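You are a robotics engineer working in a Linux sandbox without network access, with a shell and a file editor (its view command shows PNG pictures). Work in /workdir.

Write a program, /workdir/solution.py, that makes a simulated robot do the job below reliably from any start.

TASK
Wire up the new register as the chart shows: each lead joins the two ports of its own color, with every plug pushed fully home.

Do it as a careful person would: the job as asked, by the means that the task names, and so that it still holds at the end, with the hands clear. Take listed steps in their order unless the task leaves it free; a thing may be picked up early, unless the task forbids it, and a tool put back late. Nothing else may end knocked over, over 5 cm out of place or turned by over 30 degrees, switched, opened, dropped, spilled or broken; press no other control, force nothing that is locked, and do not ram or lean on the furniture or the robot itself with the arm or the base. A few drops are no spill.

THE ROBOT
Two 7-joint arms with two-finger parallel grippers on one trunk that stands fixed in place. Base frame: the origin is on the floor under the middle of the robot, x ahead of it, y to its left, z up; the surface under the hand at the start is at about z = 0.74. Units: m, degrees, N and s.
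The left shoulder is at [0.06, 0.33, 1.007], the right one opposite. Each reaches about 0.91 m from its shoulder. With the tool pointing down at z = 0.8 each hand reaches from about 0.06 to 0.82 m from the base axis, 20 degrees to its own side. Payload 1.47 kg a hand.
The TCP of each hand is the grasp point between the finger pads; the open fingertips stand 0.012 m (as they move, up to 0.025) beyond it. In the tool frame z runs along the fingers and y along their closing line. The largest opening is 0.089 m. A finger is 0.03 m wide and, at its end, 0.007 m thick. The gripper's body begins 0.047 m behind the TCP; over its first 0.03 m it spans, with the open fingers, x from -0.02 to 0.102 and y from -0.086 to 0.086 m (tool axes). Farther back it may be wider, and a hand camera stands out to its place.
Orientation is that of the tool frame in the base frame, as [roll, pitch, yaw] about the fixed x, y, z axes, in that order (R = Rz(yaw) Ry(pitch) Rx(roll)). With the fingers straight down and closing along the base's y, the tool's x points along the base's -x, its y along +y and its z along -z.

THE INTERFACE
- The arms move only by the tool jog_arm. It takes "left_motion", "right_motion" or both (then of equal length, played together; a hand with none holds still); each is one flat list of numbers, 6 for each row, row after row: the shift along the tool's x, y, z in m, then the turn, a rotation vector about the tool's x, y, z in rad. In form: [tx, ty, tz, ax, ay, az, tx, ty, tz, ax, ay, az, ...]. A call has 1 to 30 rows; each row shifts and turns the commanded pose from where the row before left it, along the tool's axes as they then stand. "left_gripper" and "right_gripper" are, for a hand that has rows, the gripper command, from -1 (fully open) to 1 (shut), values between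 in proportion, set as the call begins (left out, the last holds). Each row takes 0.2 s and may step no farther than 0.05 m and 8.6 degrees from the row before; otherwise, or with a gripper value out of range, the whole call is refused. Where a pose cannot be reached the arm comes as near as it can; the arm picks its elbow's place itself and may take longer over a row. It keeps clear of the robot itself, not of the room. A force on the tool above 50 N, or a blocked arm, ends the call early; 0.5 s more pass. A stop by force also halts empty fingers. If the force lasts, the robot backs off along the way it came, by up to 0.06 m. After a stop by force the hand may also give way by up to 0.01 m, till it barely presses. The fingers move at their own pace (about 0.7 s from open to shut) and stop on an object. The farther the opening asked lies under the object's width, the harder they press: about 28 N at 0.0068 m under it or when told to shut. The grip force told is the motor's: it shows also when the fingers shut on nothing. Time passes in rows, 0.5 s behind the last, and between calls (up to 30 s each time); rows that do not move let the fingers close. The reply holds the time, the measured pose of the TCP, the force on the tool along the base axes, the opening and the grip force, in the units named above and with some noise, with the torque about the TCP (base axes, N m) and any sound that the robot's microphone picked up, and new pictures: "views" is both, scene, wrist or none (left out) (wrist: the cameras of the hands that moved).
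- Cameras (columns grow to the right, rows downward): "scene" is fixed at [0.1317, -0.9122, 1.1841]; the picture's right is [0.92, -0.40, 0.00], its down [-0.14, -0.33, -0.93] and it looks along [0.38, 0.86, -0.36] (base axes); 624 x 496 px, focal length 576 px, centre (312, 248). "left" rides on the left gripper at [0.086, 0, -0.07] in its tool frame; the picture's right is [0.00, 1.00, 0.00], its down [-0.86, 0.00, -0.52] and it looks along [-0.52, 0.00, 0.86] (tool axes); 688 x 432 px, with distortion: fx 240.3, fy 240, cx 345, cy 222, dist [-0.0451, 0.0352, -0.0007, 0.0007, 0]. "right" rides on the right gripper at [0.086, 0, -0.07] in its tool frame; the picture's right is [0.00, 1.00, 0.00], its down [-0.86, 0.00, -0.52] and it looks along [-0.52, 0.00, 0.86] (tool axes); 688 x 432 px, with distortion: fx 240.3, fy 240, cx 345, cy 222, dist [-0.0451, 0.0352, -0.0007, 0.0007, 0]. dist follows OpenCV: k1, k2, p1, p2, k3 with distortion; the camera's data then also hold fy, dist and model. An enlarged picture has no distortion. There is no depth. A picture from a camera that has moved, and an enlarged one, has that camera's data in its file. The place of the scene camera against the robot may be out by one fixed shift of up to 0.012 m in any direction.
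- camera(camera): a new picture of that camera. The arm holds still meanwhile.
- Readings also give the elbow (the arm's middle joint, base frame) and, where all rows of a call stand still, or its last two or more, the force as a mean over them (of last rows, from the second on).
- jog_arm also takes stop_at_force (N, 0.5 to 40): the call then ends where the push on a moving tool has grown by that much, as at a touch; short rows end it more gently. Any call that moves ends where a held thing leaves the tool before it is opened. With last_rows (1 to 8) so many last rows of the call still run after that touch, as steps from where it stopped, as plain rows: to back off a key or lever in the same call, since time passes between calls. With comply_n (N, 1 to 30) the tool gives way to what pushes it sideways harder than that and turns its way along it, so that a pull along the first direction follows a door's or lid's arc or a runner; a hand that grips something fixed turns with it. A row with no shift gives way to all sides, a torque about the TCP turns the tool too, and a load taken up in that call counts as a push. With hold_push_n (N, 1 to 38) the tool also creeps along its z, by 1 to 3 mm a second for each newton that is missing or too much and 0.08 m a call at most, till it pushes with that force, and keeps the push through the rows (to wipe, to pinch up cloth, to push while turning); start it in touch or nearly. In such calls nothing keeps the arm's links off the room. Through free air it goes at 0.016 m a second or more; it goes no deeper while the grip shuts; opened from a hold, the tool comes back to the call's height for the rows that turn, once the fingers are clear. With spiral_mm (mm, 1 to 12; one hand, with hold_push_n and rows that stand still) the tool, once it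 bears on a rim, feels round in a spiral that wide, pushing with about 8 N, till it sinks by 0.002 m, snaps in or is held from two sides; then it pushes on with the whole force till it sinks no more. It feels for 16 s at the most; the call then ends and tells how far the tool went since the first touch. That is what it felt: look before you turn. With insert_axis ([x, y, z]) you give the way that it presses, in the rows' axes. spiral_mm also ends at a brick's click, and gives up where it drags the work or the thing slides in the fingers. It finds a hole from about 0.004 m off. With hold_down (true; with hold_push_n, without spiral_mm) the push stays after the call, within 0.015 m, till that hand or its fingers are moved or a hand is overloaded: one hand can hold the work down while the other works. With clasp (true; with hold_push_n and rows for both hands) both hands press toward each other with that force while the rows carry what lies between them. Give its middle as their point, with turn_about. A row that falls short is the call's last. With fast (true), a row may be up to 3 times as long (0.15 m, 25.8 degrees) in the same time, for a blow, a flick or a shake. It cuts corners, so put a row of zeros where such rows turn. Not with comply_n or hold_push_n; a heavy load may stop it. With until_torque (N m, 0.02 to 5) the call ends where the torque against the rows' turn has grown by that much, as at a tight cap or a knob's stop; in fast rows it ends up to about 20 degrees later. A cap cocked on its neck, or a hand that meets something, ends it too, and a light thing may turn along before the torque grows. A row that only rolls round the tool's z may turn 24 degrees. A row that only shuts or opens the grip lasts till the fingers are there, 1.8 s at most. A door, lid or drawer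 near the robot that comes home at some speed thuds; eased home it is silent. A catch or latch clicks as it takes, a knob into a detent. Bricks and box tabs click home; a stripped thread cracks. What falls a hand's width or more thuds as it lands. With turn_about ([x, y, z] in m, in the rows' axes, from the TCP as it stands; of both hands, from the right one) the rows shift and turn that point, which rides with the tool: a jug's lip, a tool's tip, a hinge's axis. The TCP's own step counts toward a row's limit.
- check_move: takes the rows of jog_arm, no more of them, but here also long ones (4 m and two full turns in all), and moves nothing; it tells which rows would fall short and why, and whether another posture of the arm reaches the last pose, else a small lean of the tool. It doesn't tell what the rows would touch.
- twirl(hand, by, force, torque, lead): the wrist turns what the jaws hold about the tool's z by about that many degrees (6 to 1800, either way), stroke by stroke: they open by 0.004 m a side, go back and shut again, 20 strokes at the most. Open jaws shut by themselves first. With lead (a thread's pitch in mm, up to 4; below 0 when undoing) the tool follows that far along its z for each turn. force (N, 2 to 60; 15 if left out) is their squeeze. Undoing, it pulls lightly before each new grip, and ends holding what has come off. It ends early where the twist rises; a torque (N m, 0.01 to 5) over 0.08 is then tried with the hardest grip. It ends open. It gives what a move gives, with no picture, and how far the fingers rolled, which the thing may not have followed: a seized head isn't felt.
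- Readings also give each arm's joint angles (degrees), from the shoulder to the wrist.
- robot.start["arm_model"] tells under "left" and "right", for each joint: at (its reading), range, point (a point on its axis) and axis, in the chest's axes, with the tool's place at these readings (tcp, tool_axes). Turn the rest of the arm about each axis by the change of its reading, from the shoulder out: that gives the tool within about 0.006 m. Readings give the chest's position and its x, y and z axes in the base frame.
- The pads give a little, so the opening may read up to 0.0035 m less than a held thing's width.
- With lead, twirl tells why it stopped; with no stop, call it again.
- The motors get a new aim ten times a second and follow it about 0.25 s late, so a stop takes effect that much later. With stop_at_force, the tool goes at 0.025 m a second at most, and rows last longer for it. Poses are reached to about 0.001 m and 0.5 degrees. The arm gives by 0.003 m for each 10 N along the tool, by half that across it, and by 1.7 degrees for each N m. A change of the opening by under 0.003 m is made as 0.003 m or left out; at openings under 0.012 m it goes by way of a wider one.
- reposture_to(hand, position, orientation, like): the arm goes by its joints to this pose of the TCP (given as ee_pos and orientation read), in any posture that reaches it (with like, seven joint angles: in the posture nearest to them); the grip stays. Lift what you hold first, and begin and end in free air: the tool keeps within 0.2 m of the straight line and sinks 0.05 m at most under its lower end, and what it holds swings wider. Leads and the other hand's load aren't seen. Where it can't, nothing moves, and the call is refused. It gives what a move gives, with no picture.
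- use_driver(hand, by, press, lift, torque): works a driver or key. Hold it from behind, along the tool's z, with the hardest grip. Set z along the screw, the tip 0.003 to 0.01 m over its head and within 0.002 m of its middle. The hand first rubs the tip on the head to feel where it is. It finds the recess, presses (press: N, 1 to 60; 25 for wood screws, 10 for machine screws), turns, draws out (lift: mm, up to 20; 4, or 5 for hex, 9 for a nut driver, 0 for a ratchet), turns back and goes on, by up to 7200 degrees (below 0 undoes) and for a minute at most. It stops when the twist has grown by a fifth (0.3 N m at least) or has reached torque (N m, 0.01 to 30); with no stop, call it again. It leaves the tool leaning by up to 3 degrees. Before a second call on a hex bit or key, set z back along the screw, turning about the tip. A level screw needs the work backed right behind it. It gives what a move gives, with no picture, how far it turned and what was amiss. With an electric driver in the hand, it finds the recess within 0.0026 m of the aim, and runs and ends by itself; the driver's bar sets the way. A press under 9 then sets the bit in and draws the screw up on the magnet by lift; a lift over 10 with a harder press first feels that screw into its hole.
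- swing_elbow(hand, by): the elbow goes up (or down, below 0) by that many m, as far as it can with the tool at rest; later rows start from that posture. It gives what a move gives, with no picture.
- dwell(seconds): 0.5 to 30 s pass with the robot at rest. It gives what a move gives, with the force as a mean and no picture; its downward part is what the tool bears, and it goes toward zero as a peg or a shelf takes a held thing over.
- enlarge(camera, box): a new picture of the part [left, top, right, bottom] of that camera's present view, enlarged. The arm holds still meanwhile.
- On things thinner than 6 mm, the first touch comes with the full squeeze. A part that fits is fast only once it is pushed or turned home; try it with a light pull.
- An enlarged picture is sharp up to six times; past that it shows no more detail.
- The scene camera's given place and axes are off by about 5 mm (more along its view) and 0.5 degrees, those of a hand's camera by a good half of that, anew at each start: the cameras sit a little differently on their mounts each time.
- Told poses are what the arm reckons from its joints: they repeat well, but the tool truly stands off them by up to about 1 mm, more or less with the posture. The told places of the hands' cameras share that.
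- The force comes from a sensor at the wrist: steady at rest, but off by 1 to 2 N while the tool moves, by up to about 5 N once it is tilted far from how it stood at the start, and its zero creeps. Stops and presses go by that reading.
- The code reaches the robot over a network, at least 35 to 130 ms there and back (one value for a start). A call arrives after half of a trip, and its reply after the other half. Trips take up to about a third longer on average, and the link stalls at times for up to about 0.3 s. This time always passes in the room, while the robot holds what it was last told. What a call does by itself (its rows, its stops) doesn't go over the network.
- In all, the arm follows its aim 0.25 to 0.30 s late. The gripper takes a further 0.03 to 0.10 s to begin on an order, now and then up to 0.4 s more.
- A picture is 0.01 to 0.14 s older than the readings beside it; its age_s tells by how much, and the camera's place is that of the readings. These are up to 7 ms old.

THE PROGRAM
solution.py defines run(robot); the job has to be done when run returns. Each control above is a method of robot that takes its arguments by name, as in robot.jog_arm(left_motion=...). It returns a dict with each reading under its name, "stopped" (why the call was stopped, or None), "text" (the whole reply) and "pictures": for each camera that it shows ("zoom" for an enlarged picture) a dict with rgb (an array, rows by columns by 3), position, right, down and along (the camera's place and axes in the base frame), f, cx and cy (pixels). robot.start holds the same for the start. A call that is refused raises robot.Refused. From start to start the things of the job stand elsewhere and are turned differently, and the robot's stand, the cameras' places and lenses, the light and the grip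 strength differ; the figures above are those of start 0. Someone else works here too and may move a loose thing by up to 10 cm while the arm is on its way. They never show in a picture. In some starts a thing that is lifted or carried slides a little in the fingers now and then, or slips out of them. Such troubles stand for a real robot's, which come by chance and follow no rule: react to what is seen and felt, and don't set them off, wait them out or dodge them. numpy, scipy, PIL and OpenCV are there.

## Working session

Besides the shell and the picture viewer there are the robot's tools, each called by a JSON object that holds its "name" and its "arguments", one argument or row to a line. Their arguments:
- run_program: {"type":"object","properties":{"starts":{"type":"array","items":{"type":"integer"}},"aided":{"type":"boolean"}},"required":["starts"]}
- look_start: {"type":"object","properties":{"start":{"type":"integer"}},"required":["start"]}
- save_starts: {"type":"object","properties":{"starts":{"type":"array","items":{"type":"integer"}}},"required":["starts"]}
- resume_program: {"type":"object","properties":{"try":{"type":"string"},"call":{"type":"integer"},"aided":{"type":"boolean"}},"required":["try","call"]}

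Start 0 reads:
clock: 0.0
left_ee_pos: [0.3768, 0.1065, 1.0688]
left_orientation: [180.0, 0.0, 180.0]
left_wrist_force: [0.0, 0.0, 0.0]
left_wrist_torque: [0.0, 0.0, 0.0]
left_gripper_width: 0.0888
left_grasp_force: 0.1
left_joint angles: [51.5, -18.3, -13.7, 118.2, -4.4, 79.6, -140.7]
left_elbow: [0.0432, 0.372, 1.3008]
right_ee_pos: [0.3894, -0.25, 1.0557]
right_orientation: [-180.0, 0.0, 180.0]
right_wrist_force: [0.0, 0.0, 0.0]
right_wrist_torque: [0.0, 0.0, 0.0]
right_gripper_width: 0.0888
right_grasp_force: 0.1
right_joint angles: [74.1, -41.9, -42.7, 126.7, -27.1, 87.1, -138.9]
right_elbow: [0.0481, -0.4999, 1.251]
chest position: [-0.0, -0.0001, 1.0071]
chest axes: [[1.0, -0.0002, 0.0], [0.0002, 1.0, 0.0], [0.0, 0.0, 1.0]]
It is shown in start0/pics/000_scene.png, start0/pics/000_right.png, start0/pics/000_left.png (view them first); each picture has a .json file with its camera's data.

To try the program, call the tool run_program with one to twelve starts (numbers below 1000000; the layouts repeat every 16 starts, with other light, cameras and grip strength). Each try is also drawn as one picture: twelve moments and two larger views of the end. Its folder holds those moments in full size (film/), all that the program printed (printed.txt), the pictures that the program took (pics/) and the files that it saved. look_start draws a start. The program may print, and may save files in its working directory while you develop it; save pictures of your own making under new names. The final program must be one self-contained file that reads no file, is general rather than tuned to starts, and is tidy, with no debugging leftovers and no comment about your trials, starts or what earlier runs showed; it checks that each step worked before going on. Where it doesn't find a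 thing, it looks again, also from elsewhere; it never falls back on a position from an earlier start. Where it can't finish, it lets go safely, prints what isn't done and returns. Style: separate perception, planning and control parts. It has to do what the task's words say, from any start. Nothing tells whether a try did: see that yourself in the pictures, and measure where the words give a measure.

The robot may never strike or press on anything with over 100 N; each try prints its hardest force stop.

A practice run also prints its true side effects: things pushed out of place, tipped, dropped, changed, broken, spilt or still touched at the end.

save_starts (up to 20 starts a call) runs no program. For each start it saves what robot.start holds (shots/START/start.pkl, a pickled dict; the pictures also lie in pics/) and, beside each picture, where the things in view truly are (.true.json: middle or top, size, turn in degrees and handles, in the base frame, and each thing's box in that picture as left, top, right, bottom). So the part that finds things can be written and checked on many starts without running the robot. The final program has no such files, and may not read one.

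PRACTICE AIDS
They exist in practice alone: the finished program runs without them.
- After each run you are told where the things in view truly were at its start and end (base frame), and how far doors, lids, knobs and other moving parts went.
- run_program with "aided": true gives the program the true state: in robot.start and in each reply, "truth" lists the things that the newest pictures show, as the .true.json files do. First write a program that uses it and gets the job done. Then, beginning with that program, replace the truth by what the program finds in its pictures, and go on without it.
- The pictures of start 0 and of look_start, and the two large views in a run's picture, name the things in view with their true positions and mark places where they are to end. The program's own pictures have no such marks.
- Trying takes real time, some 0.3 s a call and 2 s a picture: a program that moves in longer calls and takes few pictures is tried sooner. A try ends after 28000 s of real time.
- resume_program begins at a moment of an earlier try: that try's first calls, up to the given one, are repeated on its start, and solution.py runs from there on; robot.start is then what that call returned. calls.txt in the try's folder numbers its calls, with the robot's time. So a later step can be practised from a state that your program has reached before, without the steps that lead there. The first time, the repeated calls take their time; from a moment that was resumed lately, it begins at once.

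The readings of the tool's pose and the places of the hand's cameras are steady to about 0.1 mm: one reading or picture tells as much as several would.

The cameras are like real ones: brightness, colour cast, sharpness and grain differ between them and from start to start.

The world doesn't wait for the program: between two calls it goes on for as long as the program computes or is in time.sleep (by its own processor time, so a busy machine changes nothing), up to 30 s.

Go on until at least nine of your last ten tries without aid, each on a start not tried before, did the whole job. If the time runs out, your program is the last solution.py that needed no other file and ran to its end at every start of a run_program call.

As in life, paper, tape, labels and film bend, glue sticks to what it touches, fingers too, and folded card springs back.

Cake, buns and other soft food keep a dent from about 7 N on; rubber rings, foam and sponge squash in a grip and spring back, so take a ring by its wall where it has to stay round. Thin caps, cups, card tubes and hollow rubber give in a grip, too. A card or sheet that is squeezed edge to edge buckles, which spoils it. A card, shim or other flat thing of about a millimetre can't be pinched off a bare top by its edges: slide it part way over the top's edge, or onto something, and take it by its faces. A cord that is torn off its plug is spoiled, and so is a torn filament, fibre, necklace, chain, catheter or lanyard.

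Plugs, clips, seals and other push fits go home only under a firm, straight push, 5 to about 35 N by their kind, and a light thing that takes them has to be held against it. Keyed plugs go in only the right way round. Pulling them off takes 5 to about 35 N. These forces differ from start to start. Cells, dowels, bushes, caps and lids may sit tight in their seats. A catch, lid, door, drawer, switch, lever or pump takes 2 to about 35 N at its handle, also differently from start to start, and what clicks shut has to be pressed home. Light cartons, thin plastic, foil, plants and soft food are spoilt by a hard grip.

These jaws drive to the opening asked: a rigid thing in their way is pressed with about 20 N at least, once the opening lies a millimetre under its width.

View /workdir/start0/pics/000_scene.png

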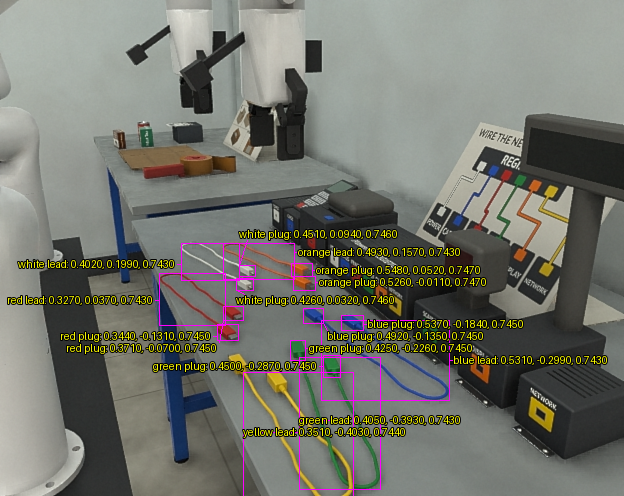

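View /workdir/start0/pics/000_right.png

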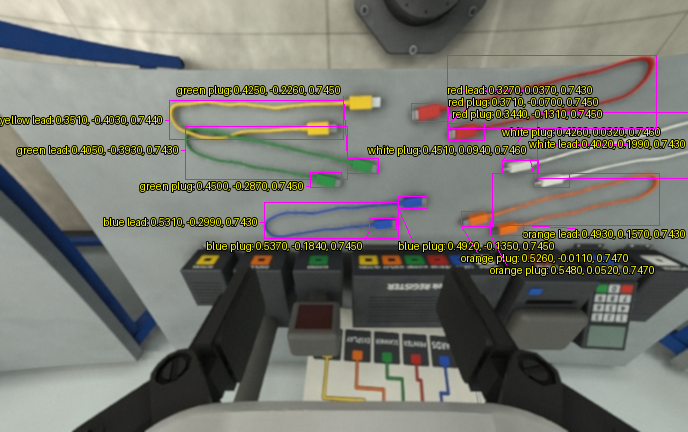

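View /workdir/start0/pics/000_left.png

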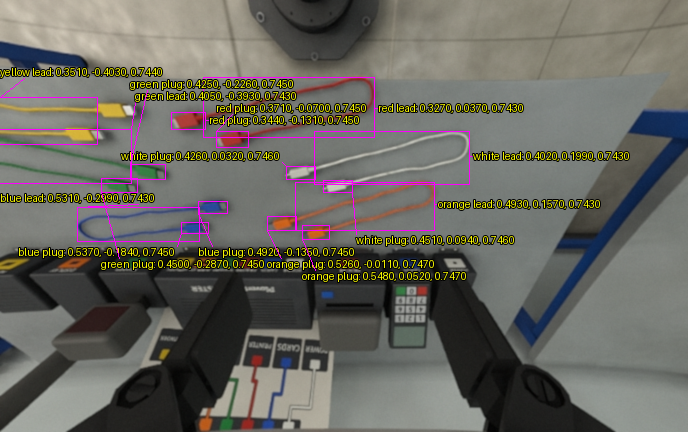

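```bash
cd /workdir; ls -laR . | head -50; for f in start0/pics/*.json; do echo $f; cat $f; echo; done; nproc; free -g; python3 -c "import cv2, scipy, numpy; print(cv2.__version__, scipy.__version__, numpy.__version__)"
```

```text
.:
total 16
drwxr-xr-x  4 agent agent 4096 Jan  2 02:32 .
drwxr-xr-x 22 root  root  4096 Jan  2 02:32 ..
drwxr-xr-x  2 agent agent 4096 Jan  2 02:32 pics
drwxr-xr-x  3 agent agent 4096 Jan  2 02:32 start0

./pics:
total 8
drwxr-xr-x 2 agent agent 4096 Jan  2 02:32 .
drwxr-xr-x 4 agent agent 4096 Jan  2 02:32 ..

./start0:
total 12
drwxr-xr-x 3 agent agent 4096 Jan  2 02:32 .
drwxr-xr-x 4 agent agent 4096 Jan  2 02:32 ..
drwxr-xr-x 2 agent agent 4096 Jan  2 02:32 pics

./start0/pics:
total 1168
drwxr-xr-x 2 agent agent   4096 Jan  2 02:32 .
drwxr-xr-x 3 agent agent   4096 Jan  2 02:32 ..
-rw-r--r-- 1 agent agent    274 Jan  1  1970 000_left.json
-rw-r--r-- 1 agent agent 373064 Jan  1  1970 000_left.png
-rw-r--r-- 1 agent agent    276 Jan  1  1970 000_right.json
-rw-r--r-- 1 agent agent 365496 Jan  1  1970 000_right.png
-rw-r--r-- 1 agent agent    199 Jan  1  1970 000_scene.json
-rw-r--r-- 1 agent agent 428978 Jan  1  1970 000_scene.png
start0/pics/000_left.json
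{"position": [0.2916, 0.106, 1.1398], "right": [0.0001, 1.0, -0.0017], "down": [0.8557, 0.0008, 0.5175], "along": [0.5175, -0.0015, -0.8557], "f": 240.3, "cx": 345.0, "cy": 222.0, "fy": 240.0, "dist": [-0.0451, 0.0352, -0.0007, 0.0007, 0], "model": "radial", "age_s": 0.055}
start0/pics/000_right.json
{"position": [0.3039, -0.2494, 1.1264], "right": [0.0008, 1.0, -0.0029], "down": [0.8557, 0.0009, 0.5175], "along": [0.5175, -0.0029, -0.8557], "f": 240.3, "cx": 345.0, "cy": 222.0, "fy": 240.0, "dist": [-0.0451, 0.0352, -0.0007, 0.0007, 0], "model": "radial", "age_s": 0.023}
start0/pics/000_scene.json
{"position": [0.1317, -0.9122, 1.1841], "right": [0.9155, -0.4022, 0.0], "down": [-0.1431, -0.3256, -0.9346], "along": [0.3759, 0.8557, -0.3557], "f": 575.7, "cx": 312.0, "cy": 248.0, "age_s": 0.056}
2
               total        used        free      shared  buff/cache   available
Mem:               3           0           3           0           0           3
Swap:              0           0           0
4.12.0 1.16.1 2.3.5
```

{"name": "save_starts", "arguments": {
  "starts": [0,1,2,3,4,5,6,7,8,9,10,11,12,13,14,15]
}}

```text
shots/0: start.pkl, pics/000_scene.true.json, pics/000_right.true.json, pics/000_left.true.json
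shots/1: start.pkl, pics/000_scene.true.json, pics/000_right.true.json, pics/000_left.true.json
shots/2: start.pkl, pics/000_scene.true.json, pics/000_right.true.json, pics/000_left.true.json
shots/3: start.pkl, pics/000_scene.true.json, pics/000_right.true.json, pics/000_left.true.json
shots/4: start.pkl, pics/000_scene.true.json, pics/000_right.true.json, pics/000_left.true.json
shots/5: start.pkl, pics/000_scene.true.json, pics/000_right.true.json, pics/000_left.true.json
shots/6: start.pkl, pics/000_scene.true.json, pics/000_right.true.json, pics/000_left.true.json
shots/7: start.pkl, pics/000_scene.true.json, pics/000_right.true.json, pics/000_left.true.json
shots/8: start.pkl, pics/000_scene.true.json, pics/000_right.true.json, pics/000_left.true.json
shots/9: start.pkl, pics/000_scene.true.json, pics/000_right.true.json, pics/000_left.true.json
shots/10: start.pkl, pics/000_scene.true.json, pics/000_right.true.json, pics/000_left.true.json
shots/11: start.pkl, pics/000_scene.true.json, pics/000_right.true.json, pics/000_left.true.json
shots/12: start.pkl, pics/000_scene.true.json, pics/000_right.true.json, pics/000_left.true.json
shots/13: start.pkl, pics/000_scene.true.json, pics/000_right.true.json, pics/000_left.true.json
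shots/14: start.pkl, pics/000_scene.true.json, pics/000_right.true.json, pics/000_left.true.json
shots/15: start.pkl, pics/000_scene.true.json, pics/000_right.true.json, pics/000_left.true.json
```

```bash
cd /workdir; ls -R shots/0; for f in shots/0/pics/*.true.json; do echo $f; cat $f; echo; done; python3 -c "
import pickle
s=pickle.load(open('shots/0/start.pkl','rb'))
for k,v in s.items():
    if k=='pictures':
        for c,p in v.items(): print(c,{a:(b if a!='rgb' else b.shape) for a,b in p.items()})
    else: print(k,':',v)
"
```

```text
shots/0:
pics
start.pkl

shots/0/pics:
000_left.json
000_left.png
000_left.true.json
000_right.json
000_right.png
000_right.true.json
000_scene.json
000_scene.png
000_scene.true.json
shots/0/pics/000_left.true.json
{"time_s": 0.0, "things": [{"name": "white lead", "centre": [0.402, 0.199, 0.743], "corners": [[0.42, 0.055, 0.746], [0.397, 0.304, 0.742], [0.366, 0.297, 0.742], [0.42, 0.055, 0.746]], "top_z": 0.747, "box": [314, 131, 469, 184]}, {"name": "white plug", "centre": [0.426, 0.032, 0.746], "size": [0.013, 0.013, 0.052], "yaw": -166.0, "tilt": 90, "foot_top_z": [0.74, 0.753], "box": [286, 166, 315, 179]}, {"name": "white plug", "centre": [0.451, 0.094, 0.746], "size": [0.013, 0.013, 0.052], "yaw": -166.0, "tilt": 90, "foot_top_z": [0.74, 0.753], "box": [323, 180, 352, 192]}, {"name": "blue lead", "centre": [0.531, -0.299, 0.743], "corners": [[0.565, -0.398, 0.742], [0.495, -0.159, 0.745], [0.495, -0.159, 0.745], [0.534, -0.403, 0.742]], "top_z": 0.746, "box": [77, 207, 199, 241]}, {"name": "blue plug", "centre": [0.492, -0.135, 0.745], "size": [0.018, 0.011, 0.051], "yaw": 8.0, "tilt": 90, "foot_top_z": [0.74, 0.751], "box": [198, 201, 227, 213]}, {"name": "blue plug", "centre": [0.537, -0.184, 0.745], "size": [0.018, 0.011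, 0.051], "yaw": 8.0, "tilt": 90, "foot_top_z": [0.74, 0.751], "box": [181, 222, 208, 233]}, {"name": "red lead", "centre": [0.327, 0.037, 0.743], "corners": [[0.339, -0.108, 0.745], [0.323, 0.145, 0.742], [0.291, 0.138, 0.742], [0.339, -0.108, 0.745]], "top_z": 0.746, "box": [203, 77, 374, 137]}, {"name": "red plug", "centre": [0.344, -0.131, 0.745], "size": [0.018, 0.011, 0.051], "yaw": -168.0, "tilt": 90, "foot_top_z": [0.74, 0.751], "box": [171, 112, 205, 129]}, {"name": "red plug", "centre": [0.371, -0.07, 0.745], "size": [0.018, 0.011, 0.051], "yaw": -168.0, "tilt": 90, "foot_top_z": [0.74, 0.751], "box": [216, 131, 248, 147]}, {"name": "green lead", "centre": [0.405, -0.393, 0.743], "corners": [[0.419, -0.249, 0.745], [0.419, -0.249, 0.745], [0.369, -0.494, 0.742], [0.397, -0.503, 0.742]], "top_z": 0.746, "box": [-44, 129, 131, 183]}, {"name": "green plug", "centre": [0.425, -0.226, 0.745], "size": [0.018, 0.011, 0.051], "yaw": -13.0, "tilt": 90, "foot_top_z": [0.74, 0.751], "box": [130, 164, 165, 179]}, {"name": "green plug", "centre": [0.45, -0.287, 0.745], "size": [0.018, 0.011, 0.051], "yaw": -13.0, "tilt": 90, "foot_top_z": [0.74, 0.751], "box": [101, 178, 137, 192]}, {"name": "orange lead", "centre": [0.493, 0.157, 0.743], "corners": [[0.519, 0.014, 0.747], [0.479, 0.265, 0.742], [0.448, 0.253, 0.742], [0.519, 0.014, 0.747]], "top_z": 0.748, "box": [295, 182, 434, 230]}, {"name": "orange plug", "centre": [0.526, -0.011, 0.747], "size": [0.017, 0.014, 0.055], "yaw": -163.0, "tilt": 90, "foot_top_z": [0.74, 0.754], "box": [267, 216, 296, 230]}, {"name": "orange plug", "centre": [0.548, 0.052, 0.747], "size": [0.017, 0.014, 0.055], "yaw": -163.0, "tilt": 90, "foot_top_z": [0.74, 0.754], "box": [302, 225, 329, 239]}, {"name": "yellow lead", "centre": [0.351, -0.403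, 0.744], "corners": [[0.365, -0.506, 0.747], [0.332, -0.255, 0.747], [0.332, -0.255, 0.747], [0.338, -0.508, 0.745]], "top_z": 0.748, "box": [-49, 97, 97, 144]}]}
shots/0/pics/000_right.true.json
{"time_s": 0.0, "things": [{"name": "white lead", "centre": [0.402, 0.199, 0.743], "corners": [[0.42, 0.055, 0.746], [0.397, 0.304, 0.742], [0.366, 0.297, 0.742], [0.42, 0.055, 0.746]], "top_z": 0.747, "box": [537, 112, 739, 178]}, {"name": "white plug", "centre": [0.426, 0.032, 0.746], "size": [0.013, 0.013, 0.052], "yaw": -166.0, "tilt": 90, "foot_top_z": [0.74, 0.753], "box": [502, 160, 538, 173]}, {"name": "white plug", "centre": [0.451, 0.094, 0.746], "size": [0.013, 0.013, 0.052], "yaw": -166.0, "tilt": 90, "foot_top_z": [0.74, 0.753], "box": [533, 173, 569, 187]}, {"name": "blue lead", "centre": [0.531, -0.299, 0.743], "corners": [[0.565, -0.398, 0.742], [0.495, -0.159, 0.745], [0.495, -0.159, 0.745], [0.534, -0.403, 0.742]], "top_z": 0.746, "box": [264, 202, 398, 238]}, {"name": "blue plug", "centre": [0.492, -0.135, 0.745], "size": [0.018, 0.011, 0.051], "yaw": 8.0, "tilt": 90, "foot_top_z": [0.74, 0.751], "box": [398, 196, 427, 208]}, {"name": "blue plug", "centre": [0.537, -0.184, 0.745], "size": [0.018, 0.011, 0.051], "yaw": 8.0, "tilt": 90, "foot_top_z": [0.74, 0.751], "box": [369, 218, 396, 229]}, {"name": "red lead", "centre": [0.327, 0.037, 0.743], "corners": [[0.339, -0.108, 0.745], [0.323, 0.145, 0.742], [0.291, 0.138, 0.742], [0.339, -0.108, 0.745]], "top_z": 0.746, "box": [447, 55, 656, 128]}, {"name": "red plug", "centre": [0.344, -0.131, 0.745], "size": [0.018, 0.011, 0.051], "yaw": -168.0, "tilt": 90, "foot_top_z": [0.74, 0.751], "box": [411, 103, 448, 121]}, {"name": "red plug", "centre": [0.371, -0.07, 0.745], "size": [0.018, 0.011, 0.051], "yaw": -168.0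, "tilt": 90, "foot_top_z": [0.74, 0.751], "box": [448, 123, 484, 140]}, {"name": "green lead", "centre": [0.405, -0.393, 0.743], "corners": [[0.419, -0.249, 0.745], [0.419, -0.249, 0.745], [0.369, -0.494, 0.742], [0.397, -0.503, 0.742]], "top_z": 0.746, "box": [185, 126, 347, 179]}, {"name": "green plug", "centre": [0.425, -0.226, 0.745], "size": [0.018, 0.011, 0.051], "yaw": -13.0, "tilt": 90, "foot_top_z": [0.74, 0.751], "box": [347, 158, 378, 173]}, {"name": "green plug", "centre": [0.45, -0.287, 0.745], "size": [0.018, 0.011, 0.051], "yaw": -13.0, "tilt": 90, "foot_top_z": [0.74, 0.751], "box": [310, 172, 341, 187]}, {"name": "orange lead", "centre": [0.493, 0.157, 0.743], "corners": [[0.519, 0.014, 0.747], [0.479, 0.265, 0.742], [0.448, 0.253, 0.742], [0.519, 0.014, 0.747]], "top_z": 0.748, "box": [492, 173, 659, 225]}, {"name": "orange plug", "centre": [0.526, -0.011, 0.747], "size": [0.017, 0.014, 0.055], "yaw": -163.0, "tilt": 90, "foot_top_z": [0.74, 0.754], "box": [461, 211, 493, 226]}, {"name": "orange plug", "centre": [0.548, 0.052, 0.747], "size": [0.017, 0.014, 0.055], "yaw": -163.0, "tilt": 90, "foot_top_z": [0.74, 0.754], "box": [490, 221, 523, 235]}, {"name": "yellow lead", "centre": [0.351, -0.403, 0.744], "corners": [[0.365, -0.506, 0.747], [0.332, -0.255, 0.747], [0.332, -0.255, 0.747], [0.338, -0.508, 0.745]], "top_z": 0.748, "box": [169, 100, 343, 139]}]}
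shots/0/pics/000_scene.true.json
{"time_s": 0.0, "things": [{"name": "white lead", "centre": [0.402, 0.199, 0.743], "corners": [[0.42, 0.055, 0.746], [0.397, 0.304, 0.742], [0.366, 0.297, 0.742], [0.42, 0.055, 0.746]], "top_z": 0.747, "box": [181, 243, 239, 280]}, {"name": "white plug", "centre": [0.426, 0.032, 0.746], "size": [0.013, 0.013, 0.052], "yaw": -166.0, "tilt": 90, "foot_top_z": [0.74, 0.753], "box": [236, 278, 253, 290]}, {"name": "white plug", "centre": [0.451, 0.094, 0.746], "size": [0.013, 0.013, 0.052], "yaw": -166.0, "tilt": 90, "foot_top_z": [0.74, 0.753], "box": [239, 265, 255, 276]}, {"name": "blue lead", "centre": [0.531, -0.299, 0.743], "corners": [[0.565, -0.398, 0.742], [0.495, -0.159, 0.745], [0.495, -0.159, 0.745], [0.534, -0.403, 0.742]], "top_z": 0.746, "box": [321, 320, 449, 400]}, {"name": "blue plug", "centre": [0.492, -0.135, 0.745], "size": [0.018, 0.011, 0.051], "yaw": 8.0, "tilt": 90, "foot_top_z": [0.74, 0.751], "box": [303, 308, 323, 323]}, {"name": "blue plug", "centre": [0.537, -0.184, 0.745], "size": [0.018, 0.011, 0.051], "yaw": 8.0, "tilt": 90, "foot_top_z": [0.74, 0.751], "box": [341, 315, 363, 330]}, {"name": "red lead", "centre": [0.327, 0.037, 0.743], "corners": [[0.339, -0.108, 0.745], [0.323, 0.145, 0.742], [0.291, 0.138, 0.742], [0.339, -0.108, 0.745]], "top_z": 0.746, "box": [159, 273, 225, 325]}, {"name": "red plug", "centre": [0.344, -0.131, 0.745], "size": [0.018, 0.011, 0.051], "yaw": -168.0, "tilt": 90, "foot_top_z": [0.74, 0.751], "box": [217, 324, 238, 340]}, {"name": "red plug", "centre": [0.371, -0.07, 0.745], "size": [0.018, 0.011, 0.051], "yaw": -168.0, "tilt": 90, "foot_top_z": [0.74, 0.751], "box": [223, 306, 243, 320]}, {"name": "green lead", "centre": [0.405, -0.393, 0.743], "corners": [[0.419, -0.249, 0.745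], [0.419, -0.249, 0.745], [0.369, -0.494, 0.742], [0.397, -0.503, 0.742]], "top_z": 0.746, "box": [299, 357, 380, 489]}, {"name": "green plug", "centre": [0.425, -0.226, 0.745], "size": [0.018, 0.011, 0.051], "yaw": -13.0, "tilt": 90, "foot_top_z": [0.74, 0.751], "box": [290, 340, 305, 360]}, {"name": "green plug", "centre": [0.45, -0.287, 0.745], "size": [0.018, 0.011, 0.051], "yaw": -13.0, "tilt": 90, "foot_top_z": [0.74, 0.751], "box": [323, 355, 340, 377]}, {"name": "orange lead", "centre": [0.493, 0.157, 0.743], "corners": [[0.519, 0.014, 0.747], [0.479, 0.265, 0.742], [0.448, 0.253, 0.742], [0.519, 0.014, 0.747]], "top_z": 0.748, "box": [223, 243, 294, 279]}, {"name": "orange plug", "centre": [0.526, -0.011, 0.747], "size": [0.017, 0.014, 0.055], "yaw": -163.0, "tilt": 90, "foot_top_z": [0.74, 0.754], "box": [293, 276, 315, 290]}, {"name": "orange plug", "centre": [0.548, 0.052, 0.747], "size": [0.017, 0.014, 0.055], "yaw": -163.0, "tilt": 90, "foot_top_z": [0.74, 0.754], "box": [291, 263, 312, 276]}, {"name": "yellow lead", "centre": [0.351, -0.403, 0.744], "corners": [[0.365, -0.506, 0.747], [0.332, -0.255, 0.747], [0.332, -0.255, 0.747], [0.338, -0.508, 0.745]], "top_z": 0.748, "box": [243, 372, 353, 496]}]}
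stopped : None
text : clock: 0.0
left_ee_pos: [0.3768, 0.1065, 1.0688]
left_orientation: [180.0, 0.0, 180.0]
left_wrist_force: [0.0, 0.0, 0.0]
left_wrist_torque: [0.0, 0.0, 0.0]
left_gripper_width: 0.0888
left_grasp_force: 0.1
left_joint angles: [51.5, -18.3, -13.7, 118.2, -4.4, 79.6, -140.7]
left_elbow: [0.0432, 0.372, 1.3008]
right_ee_pos: [0.3894, -0.25, 1.0557]
right_orientation: [-180.0, 0.0, 180.0]
right_wrist_force: [0.0, 0.0, 0.0]
right_wrist_torque: [0.0, 0.0, 0.0]
right_gripper_width: 0.0888
right_grasp_force: 0.1
right_joint angles: [74.1, -41.9, -42.7, 126.7, -27.1, 87.1, -138.9]
right_elbow: [0.0481, -0.4999, 1.251]
chest position: [-0.0, -0.0001, 1.0071]
chest axes: [[1.0, -0.0002, 0.0], [0.0002, 1.0, 0.0], [0.0, 0.0, 1.0]]
clock : 0.0
left_ee_pos : [0.3768, 0.1065, 1.0688]
left_orientation : [180.0, 0.0, 180.0]
left_wrist_force : [0.0, 0.0, 0.0]
left_wrist_torque : [0.0, 0.0, 0.0]
left_gripper_width : 0.0888
left_grasp_force : 0.1
left_joint angles : [51.5, -18.3, -13.7, 118.2, -4.4, 79.6, -140.7]
left_elbow : [0.0432, 0.372, 1.3008]
right_ee_pos : [0.3894, -0.25, 1.0557]
right_orientation : [-180.0, 0.0, 180.0]
right_wrist_force : [0.0, 0.0, 0.0]
right_wrist_torque : [0.0, 0.0, 0.0]
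right_gripper_width : 0.0888
right_grasp_force : 0.1
right_joint angles : [74.1, -41.9, -42.7, 126.7, -27.1, 87.1, -138.9]
right_elbow : [0.0481, -0.4999, 1.251]
chest position : [-0.0, -0.0001, 1.0071]
chest axes : [[1.0, -0.0002, 0.0], [0.0002, 1.0, 0.0], [0.0, 0.0, 1.0]]
scene {'position': array([ 0.1317, -0.9122,  1.1841]), 'right': array([ 0.9155, -0.4022,  0.    ]), 'down': array([-0.1431, -0.3256, -0.9346]), 'along': array([ 0.3759,  0.8557, -0.3557]), 'f': 575.7, 'cx': 312.0, 'cy': 248.0, 'age_s': 0.056, 'rgb': (496, 624, 3)}
right {'position': array([ 0.3039, -0.2494,  1.1264]), 'right': array([ 8.0e-04,  1.0e+00, -2.9e-03]), 'down': array([0.8557, 0.0009, 0.5175]), 'along': array([ 0.5175, -0.0029, -0.8557]), 'f': 240.3, 'cx': 345.0, 'cy': 222.0, 'fy': 240.0, 'dist': array([-0.0451,  0.0352, -0.0007,  0.0007,  0.    ]), 'model': 'radial', 'age_s': 0.023, 'rgb': (432, 688, 3)}
left {'position': array([0.2916, 0.106 , 1.1398]), 'right': array([ 1.0e-04,  1.0e+00, -1.7e-03]), 'down': array([8.557e-01, 8.000e-04, 5.175e-01]), 'along': array([ 0.5175, -0.0015, -0.8557]), 'f': 240.3, 'cx': 345.0, 'cy': 222.0, 'fy': 240.0, 'dist': array([-0.0451,  0.0352, -0.0007,  0.0007,  0.    ]), 'model': 'radial', 'age_s': 0.055, 'rgb': (432, 688, 3)}
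arm_model : {'left': {'at': [51.48, -18.33, -13.7, 118.22, -4.37, 79.65, -140.75], 'range': [[-175.0, 175.0], [-116.0, 118.0], [-175.0, 175.0], [-3.0, 181.0], [-175.0, 175.0], [-95.0, 178.0], [-175.0, 175.0]], 'point': [[0.06, 0.33, 0.0], [0.06, 0.33, 0.0], [0.0026, 0.4021, 0.2781], [0.0425, 0.372, 0.2942], [0.3179, 0.1546, 0.3087], [0.3179, 0.1546, 0.3087], [0.3768, 0.1066, 0.2117]], 'axis': [[0.0, 0.0, -1.0], [0.7823, 0.6228, 0.0], [0.1959, -0.2461, -0.9493], [0.6201, 0.781, -0.0745], [-0.762, 0.6222, 0.1796], [0.6325, 0.7745, 0.0005], [-0.0004, -0.0003, 1.0]], 'slides': [False, False, False, False, False, False, False], 'tcp': [0.3769, 0.1066, 0.0619], 'tool_axes': [[-1.0, -0.0002, -0.0004], [-0.0002, 1.0, 0.0003], [0.0004, 0.0003, -1.0]]}, 'right': {'at': [74.12, -41.93, -42.72, 126.68, -27.05, 87.1, -138.86], 'range': [[-175.0, 175.0], [-116.0, 118.0], [-175.0, 175.0], [-3.0, 181.0], [-175.0, 175.0], [-95.0, 178.0], [-175.0, 175.0]], 'point': [[0.06, -0.33, 0.0], [0.06, -0.33, 0.0], [0.0064, -0.5183, 0.218], [0.0485, -0.5005, 0.2438], [0.332, -0.2997, 0.2954], [0.332, -0.2997, 0.2954], [0.3893, -0.2499, 0.1984]], 'axis': [[0.0, 0.0, 1.0], [-0.9618, 0.2736, 0.0], [-0.1828, -0.6427, 0.744], [-0.5686, 0.6865, 0.4533], [0.7525, 0.6567, -0.0506], [-0.6576, 0.7534, -0.0011], [0.0007, -0.0008, -1.0]], 'slides': [False, False, False, False, False, False, False], 'tcp': [0.3895, -0.25, 0.0486], 'tool_axes': [[-1.0, 0.0004, -0.0007], [0.0004, 1.0, -0.0008], [0.0007, -0.0008, -1.0]]}}
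```

```bash
cd /workdir; python3 -c "
from PIL import Image
import numpy as np
for cam in ['scene','left','right']:
  for g in range(4):
    ims=[Image.open(f'shots/{i}/pics/000_{cam}.png') for i in range(4*g,4*g+4)]
    w,h=ims[0].size
    M=Image.new('RGB',(2*w,2*h))
    for k,im in enumerate(ims): M.paste(im,((k%2)*w,(k//2)*h))
    M.save(f'/tmp/m_{cam}_{g}.png')
"
```

```text
(no output)
```

View /tmp/m_scene_0.png

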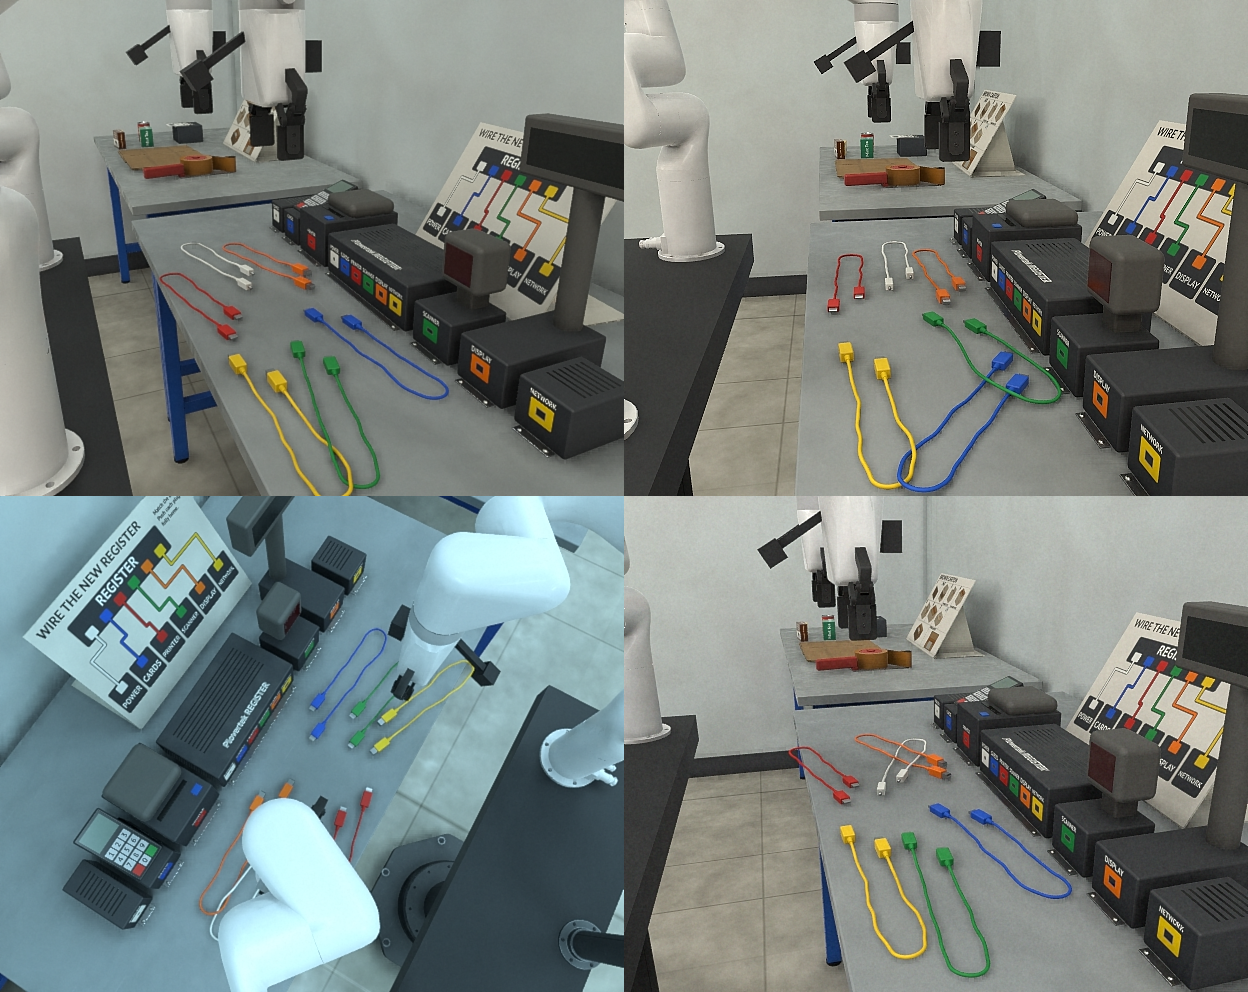

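View /tmp/m_right_0.png

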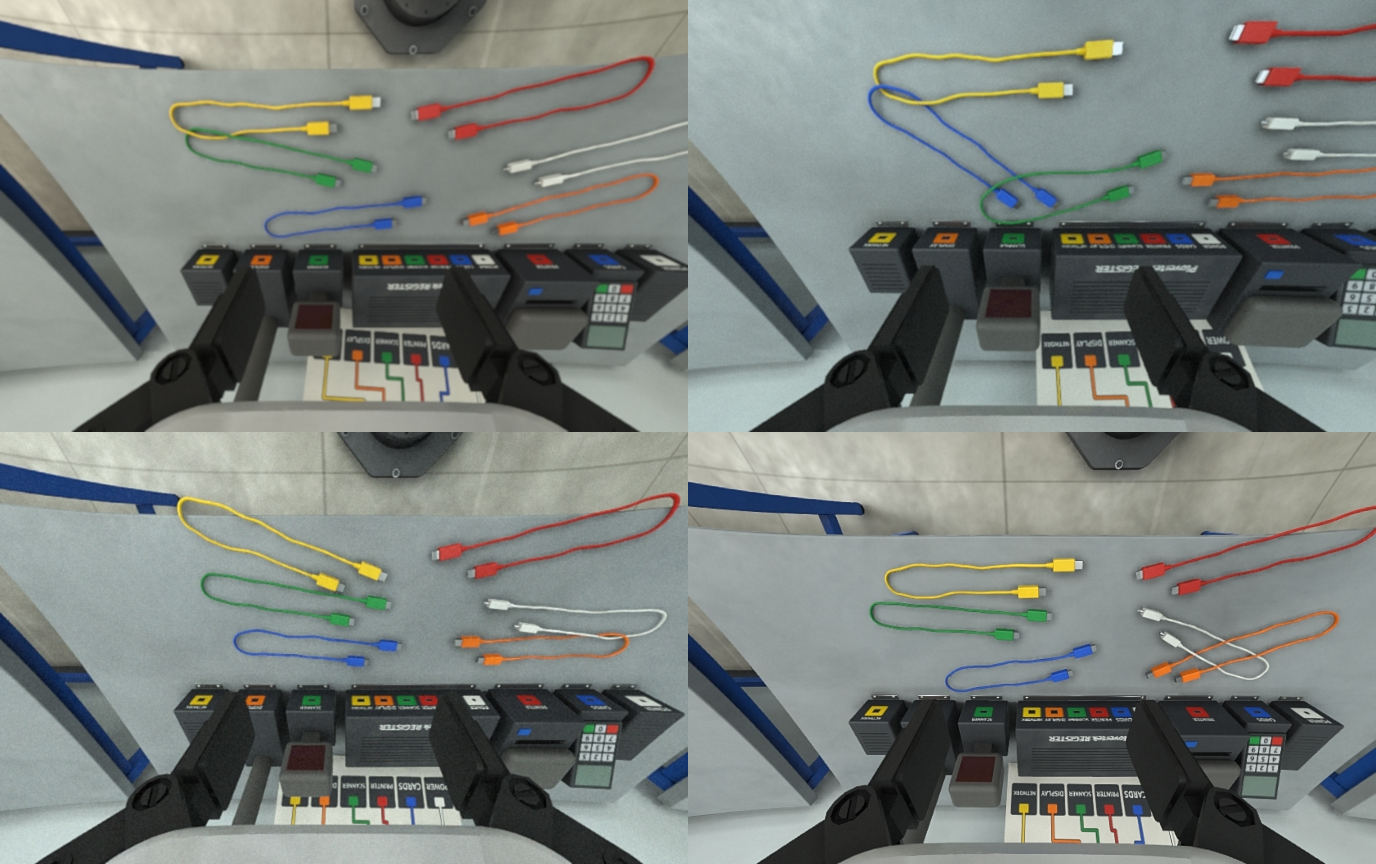

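```bash
cd /workdir; cat > /tmp/td.py <<'EOF'
import pickle, numpy as np, cv2, json
from PIL import Image
def proj(p,P):
    d=P-p['position']; x=d@p['right']; y=d@p['down']; z=d@p['along']
    x=x/z; y=y/z
    if 'dist' in p:
        k1,k2,p1,p2,k3=p['dist']; r2=x*x+y*y; g=1+k1*r2+k2*r2*r2+k3*r2**3
        x,y=x*g+2*p1*x*y+p2*(r2+2*x*x), y*g+p1*(r2+2*y*y)+2*p2*x*y
    return p['cx']+p['f']*x, p['cy']+p.get('fy',p['f'])*y
tiles=[]
for i in range(16):
    s=pickle.load(open(f'shots/{i}/start.pkl','rb'))
    xs=np.arange(0.8,0.2,-0.002); ys=np.arange(0.62,-0.62,-0.002)
    X,Y=np.meshgrid(xs,ys,indexing='ij'); P=np.stack([X,Y,np.full_like(X,0.745)],-1)
    out=None
    for cam in ['right','left']:
        p=s['pictures'][cam]; u,v=proj(p,P)
        im=cv2.remap(p['rgb'],u.astype('f4'),v.astype('f4'),cv2.INTER_LINEAR)
        if out is None: out=im
        else: out[:,ys>0.0]=im[:,ys>0.0]
    cv2.putText(out,str(i),(5,20),0,0.7,(255,0,255),2)
    tiles.append(out)
    print(i,s['left_ee_pos'],s['right_ee_pos'],s['left_orientation'],s['right_orientation'],s['chest position'],s['pictures']['scene']['position'],s['pictures']['left']['f'],s['pictures']['left']['rgb'].shape)
for g in range(2):
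    Image.fromarray(np.vstack([np.hstack(tiles[8*g+2*r:8*g+2*r+2]) for r in range(4)])).save(f'/tmp/td{g}.png')
EOF
python3 /tmp/td.py
```

```text
0 [0.3768, 0.1065, 1.0688] [0.3894, -0.25, 1.0557] [180.0, 0.0, 180.0] [-180.0, 0.0, 180.0] [-0.0, -0.0001, 1.0071] [ 0.1317 -0.9122  1.1841] 240.3 (432, 688, 3)
1 [0.4289, 0.1754, 1.0245] [0.4636, -0.2717, 1.024] [-179.9, 0.1, -179.9] [180.0, 0.0, 179.9] [0.0001, -0.0, 1.0071] [ 0.3323 -0.9836  1.1172] 240.3 (432, 688, 3)
2 [0.4358, 0.1564, 1.0597] [0.4212, -0.1937, 1.0529] [-179.9, 0.0, 180.0] [-179.9, 0.1, 179.8] [0.0, -0.0001, 1.007] [0.3889 0.188  1.8107] 240.3 (432, 688, 3)
3 [0.4495, 0.1112, 1.0427] [0.4462, -0.3048, 1.0508] [179.9, -0.1, -179.9] [-179.9, -0.1, 179.9] [-0.0001, -0.0, 1.007] [ 0.3239 -1.0541  1.159 ] 240.3 (432, 688, 3)
4 [0.3814, 0.0914, 1.0624] [0.43, -0.1712, 1.0642] [180.0, 0.1, 180.0] [180.0, 0.0, 179.9] [-0.0001, -0.0, 1.0071] [ 0.3368 -0.9917  1.0897] 240.3 (432, 688, 3)
5 [0.3776, 0.103, 1.092] [0.4035, -0.2265, 1.0632] [180.0, 0.0, -180.0] [180.0, 0.0, 179.9] [-0.0, 0.0, 1.0071] [-0.0345 -0.8607  1.094 ] 240.3 (432, 688, 3)
6 [0.4197, 0.1956, 1.0786] [0.4307, -0.1694, 1.0666] [-180.0, 0.0, 180.0] [-180.0, 0.1, 180.0] [-0.0001, -0.0, 1.0068] [0.2518 0.0424 1.795 ] 240.3 (432, 688, 3)
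7 [0.3762, 0.1091, 1.0893] [0.4418, -0.242, 1.0957] [180.0, 0.0, 180.0] [180.0, -0.1, -180.0] [-0.0, -0.0, 1.007] [ 0.2182 -0.8826  1.4294] 240.3 (432, 688, 3)
8 [0.4352, 0.1578, 1.0704] [0.3364, -0.2006, 1.1197] [-180.0, 0.0, -180.0] [-179.8, 0.0, 179.9] [-0.0001, -0.0001, 1.0069] [ 0.2639 -0.9202  1.2776] 240.3 (432, 688, 3)
9 [0.4151, 0.2046, 1.0404] [0.4179, -0.1991, 1.0363] [-180.0, 0.0, -180.0] [-180.0, 0.0, -180.0] [-0.0, 0.0001, 1.0069] [ 0.2259 -0.7441  1.5374] 240.3 (432, 688, 3)
10 [0.4528, 0.0952, 1.0522] [0.3946, -0.3691, 1.1087] [-180.0, 0.0, -180.0] [-180.0, 0.0, -179.9] [-0.0002, 0.0001, 1.0071] [ 0.2942 -0.9422  1.4361] 240.3 (432, 688, 3)
11 [0.4212, 0.1917, 1.0292] [0.3553, -0.1644, 1.0947] [180.0, 0.0, 180.0] [180.0, 0.0, 180.0] [-0.0, -0.0, 1.0073] [0.265  0.0634 1.8378] 240.3 (432, 688, 3)
12 [0.4262, 0.1807, 1.0689] [0.4587, -0.2538, 1.021] [-179.9, 0.1, 179.9] [180.0, 0.0, 179.9] [0.0, -0.0001, 1.007] [ 0.1619 -0.9695  1.0826] 240.3 (432, 688, 3)
13 [0.4099, 0.2134, 1.03] [0.3875, -0.0591, 1.1041] [-179.9, -0.1, 179.9] [-180.0, 0.0, 180.0] [-0.0002, 0.0, 1.007] [ 0.1004 -0.6916  1.4277] 240.3 (432, 688, 3)
14 [0.4244, 0.184, 1.0202] [0.4005, -0.2321, 1.0884] [-179.8, -0.1, -179.9] [180.0, 0.1, 180.0] [-0.0, -0.0001, 1.0069] [ 0.091  -0.806   1.3801] 240.3 (432, 688, 3)
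15 [0.3813, 0.0888, 1.1028] [0.3893, -0.2502, 1.1198] [-179.9, 0.1, 179.8] [180.0, 0.0, -180.0] [0.0, 0.0, 1.007] [ 0.238  -0.8994  1.4055] 240.3 (432, 688, 3)
```

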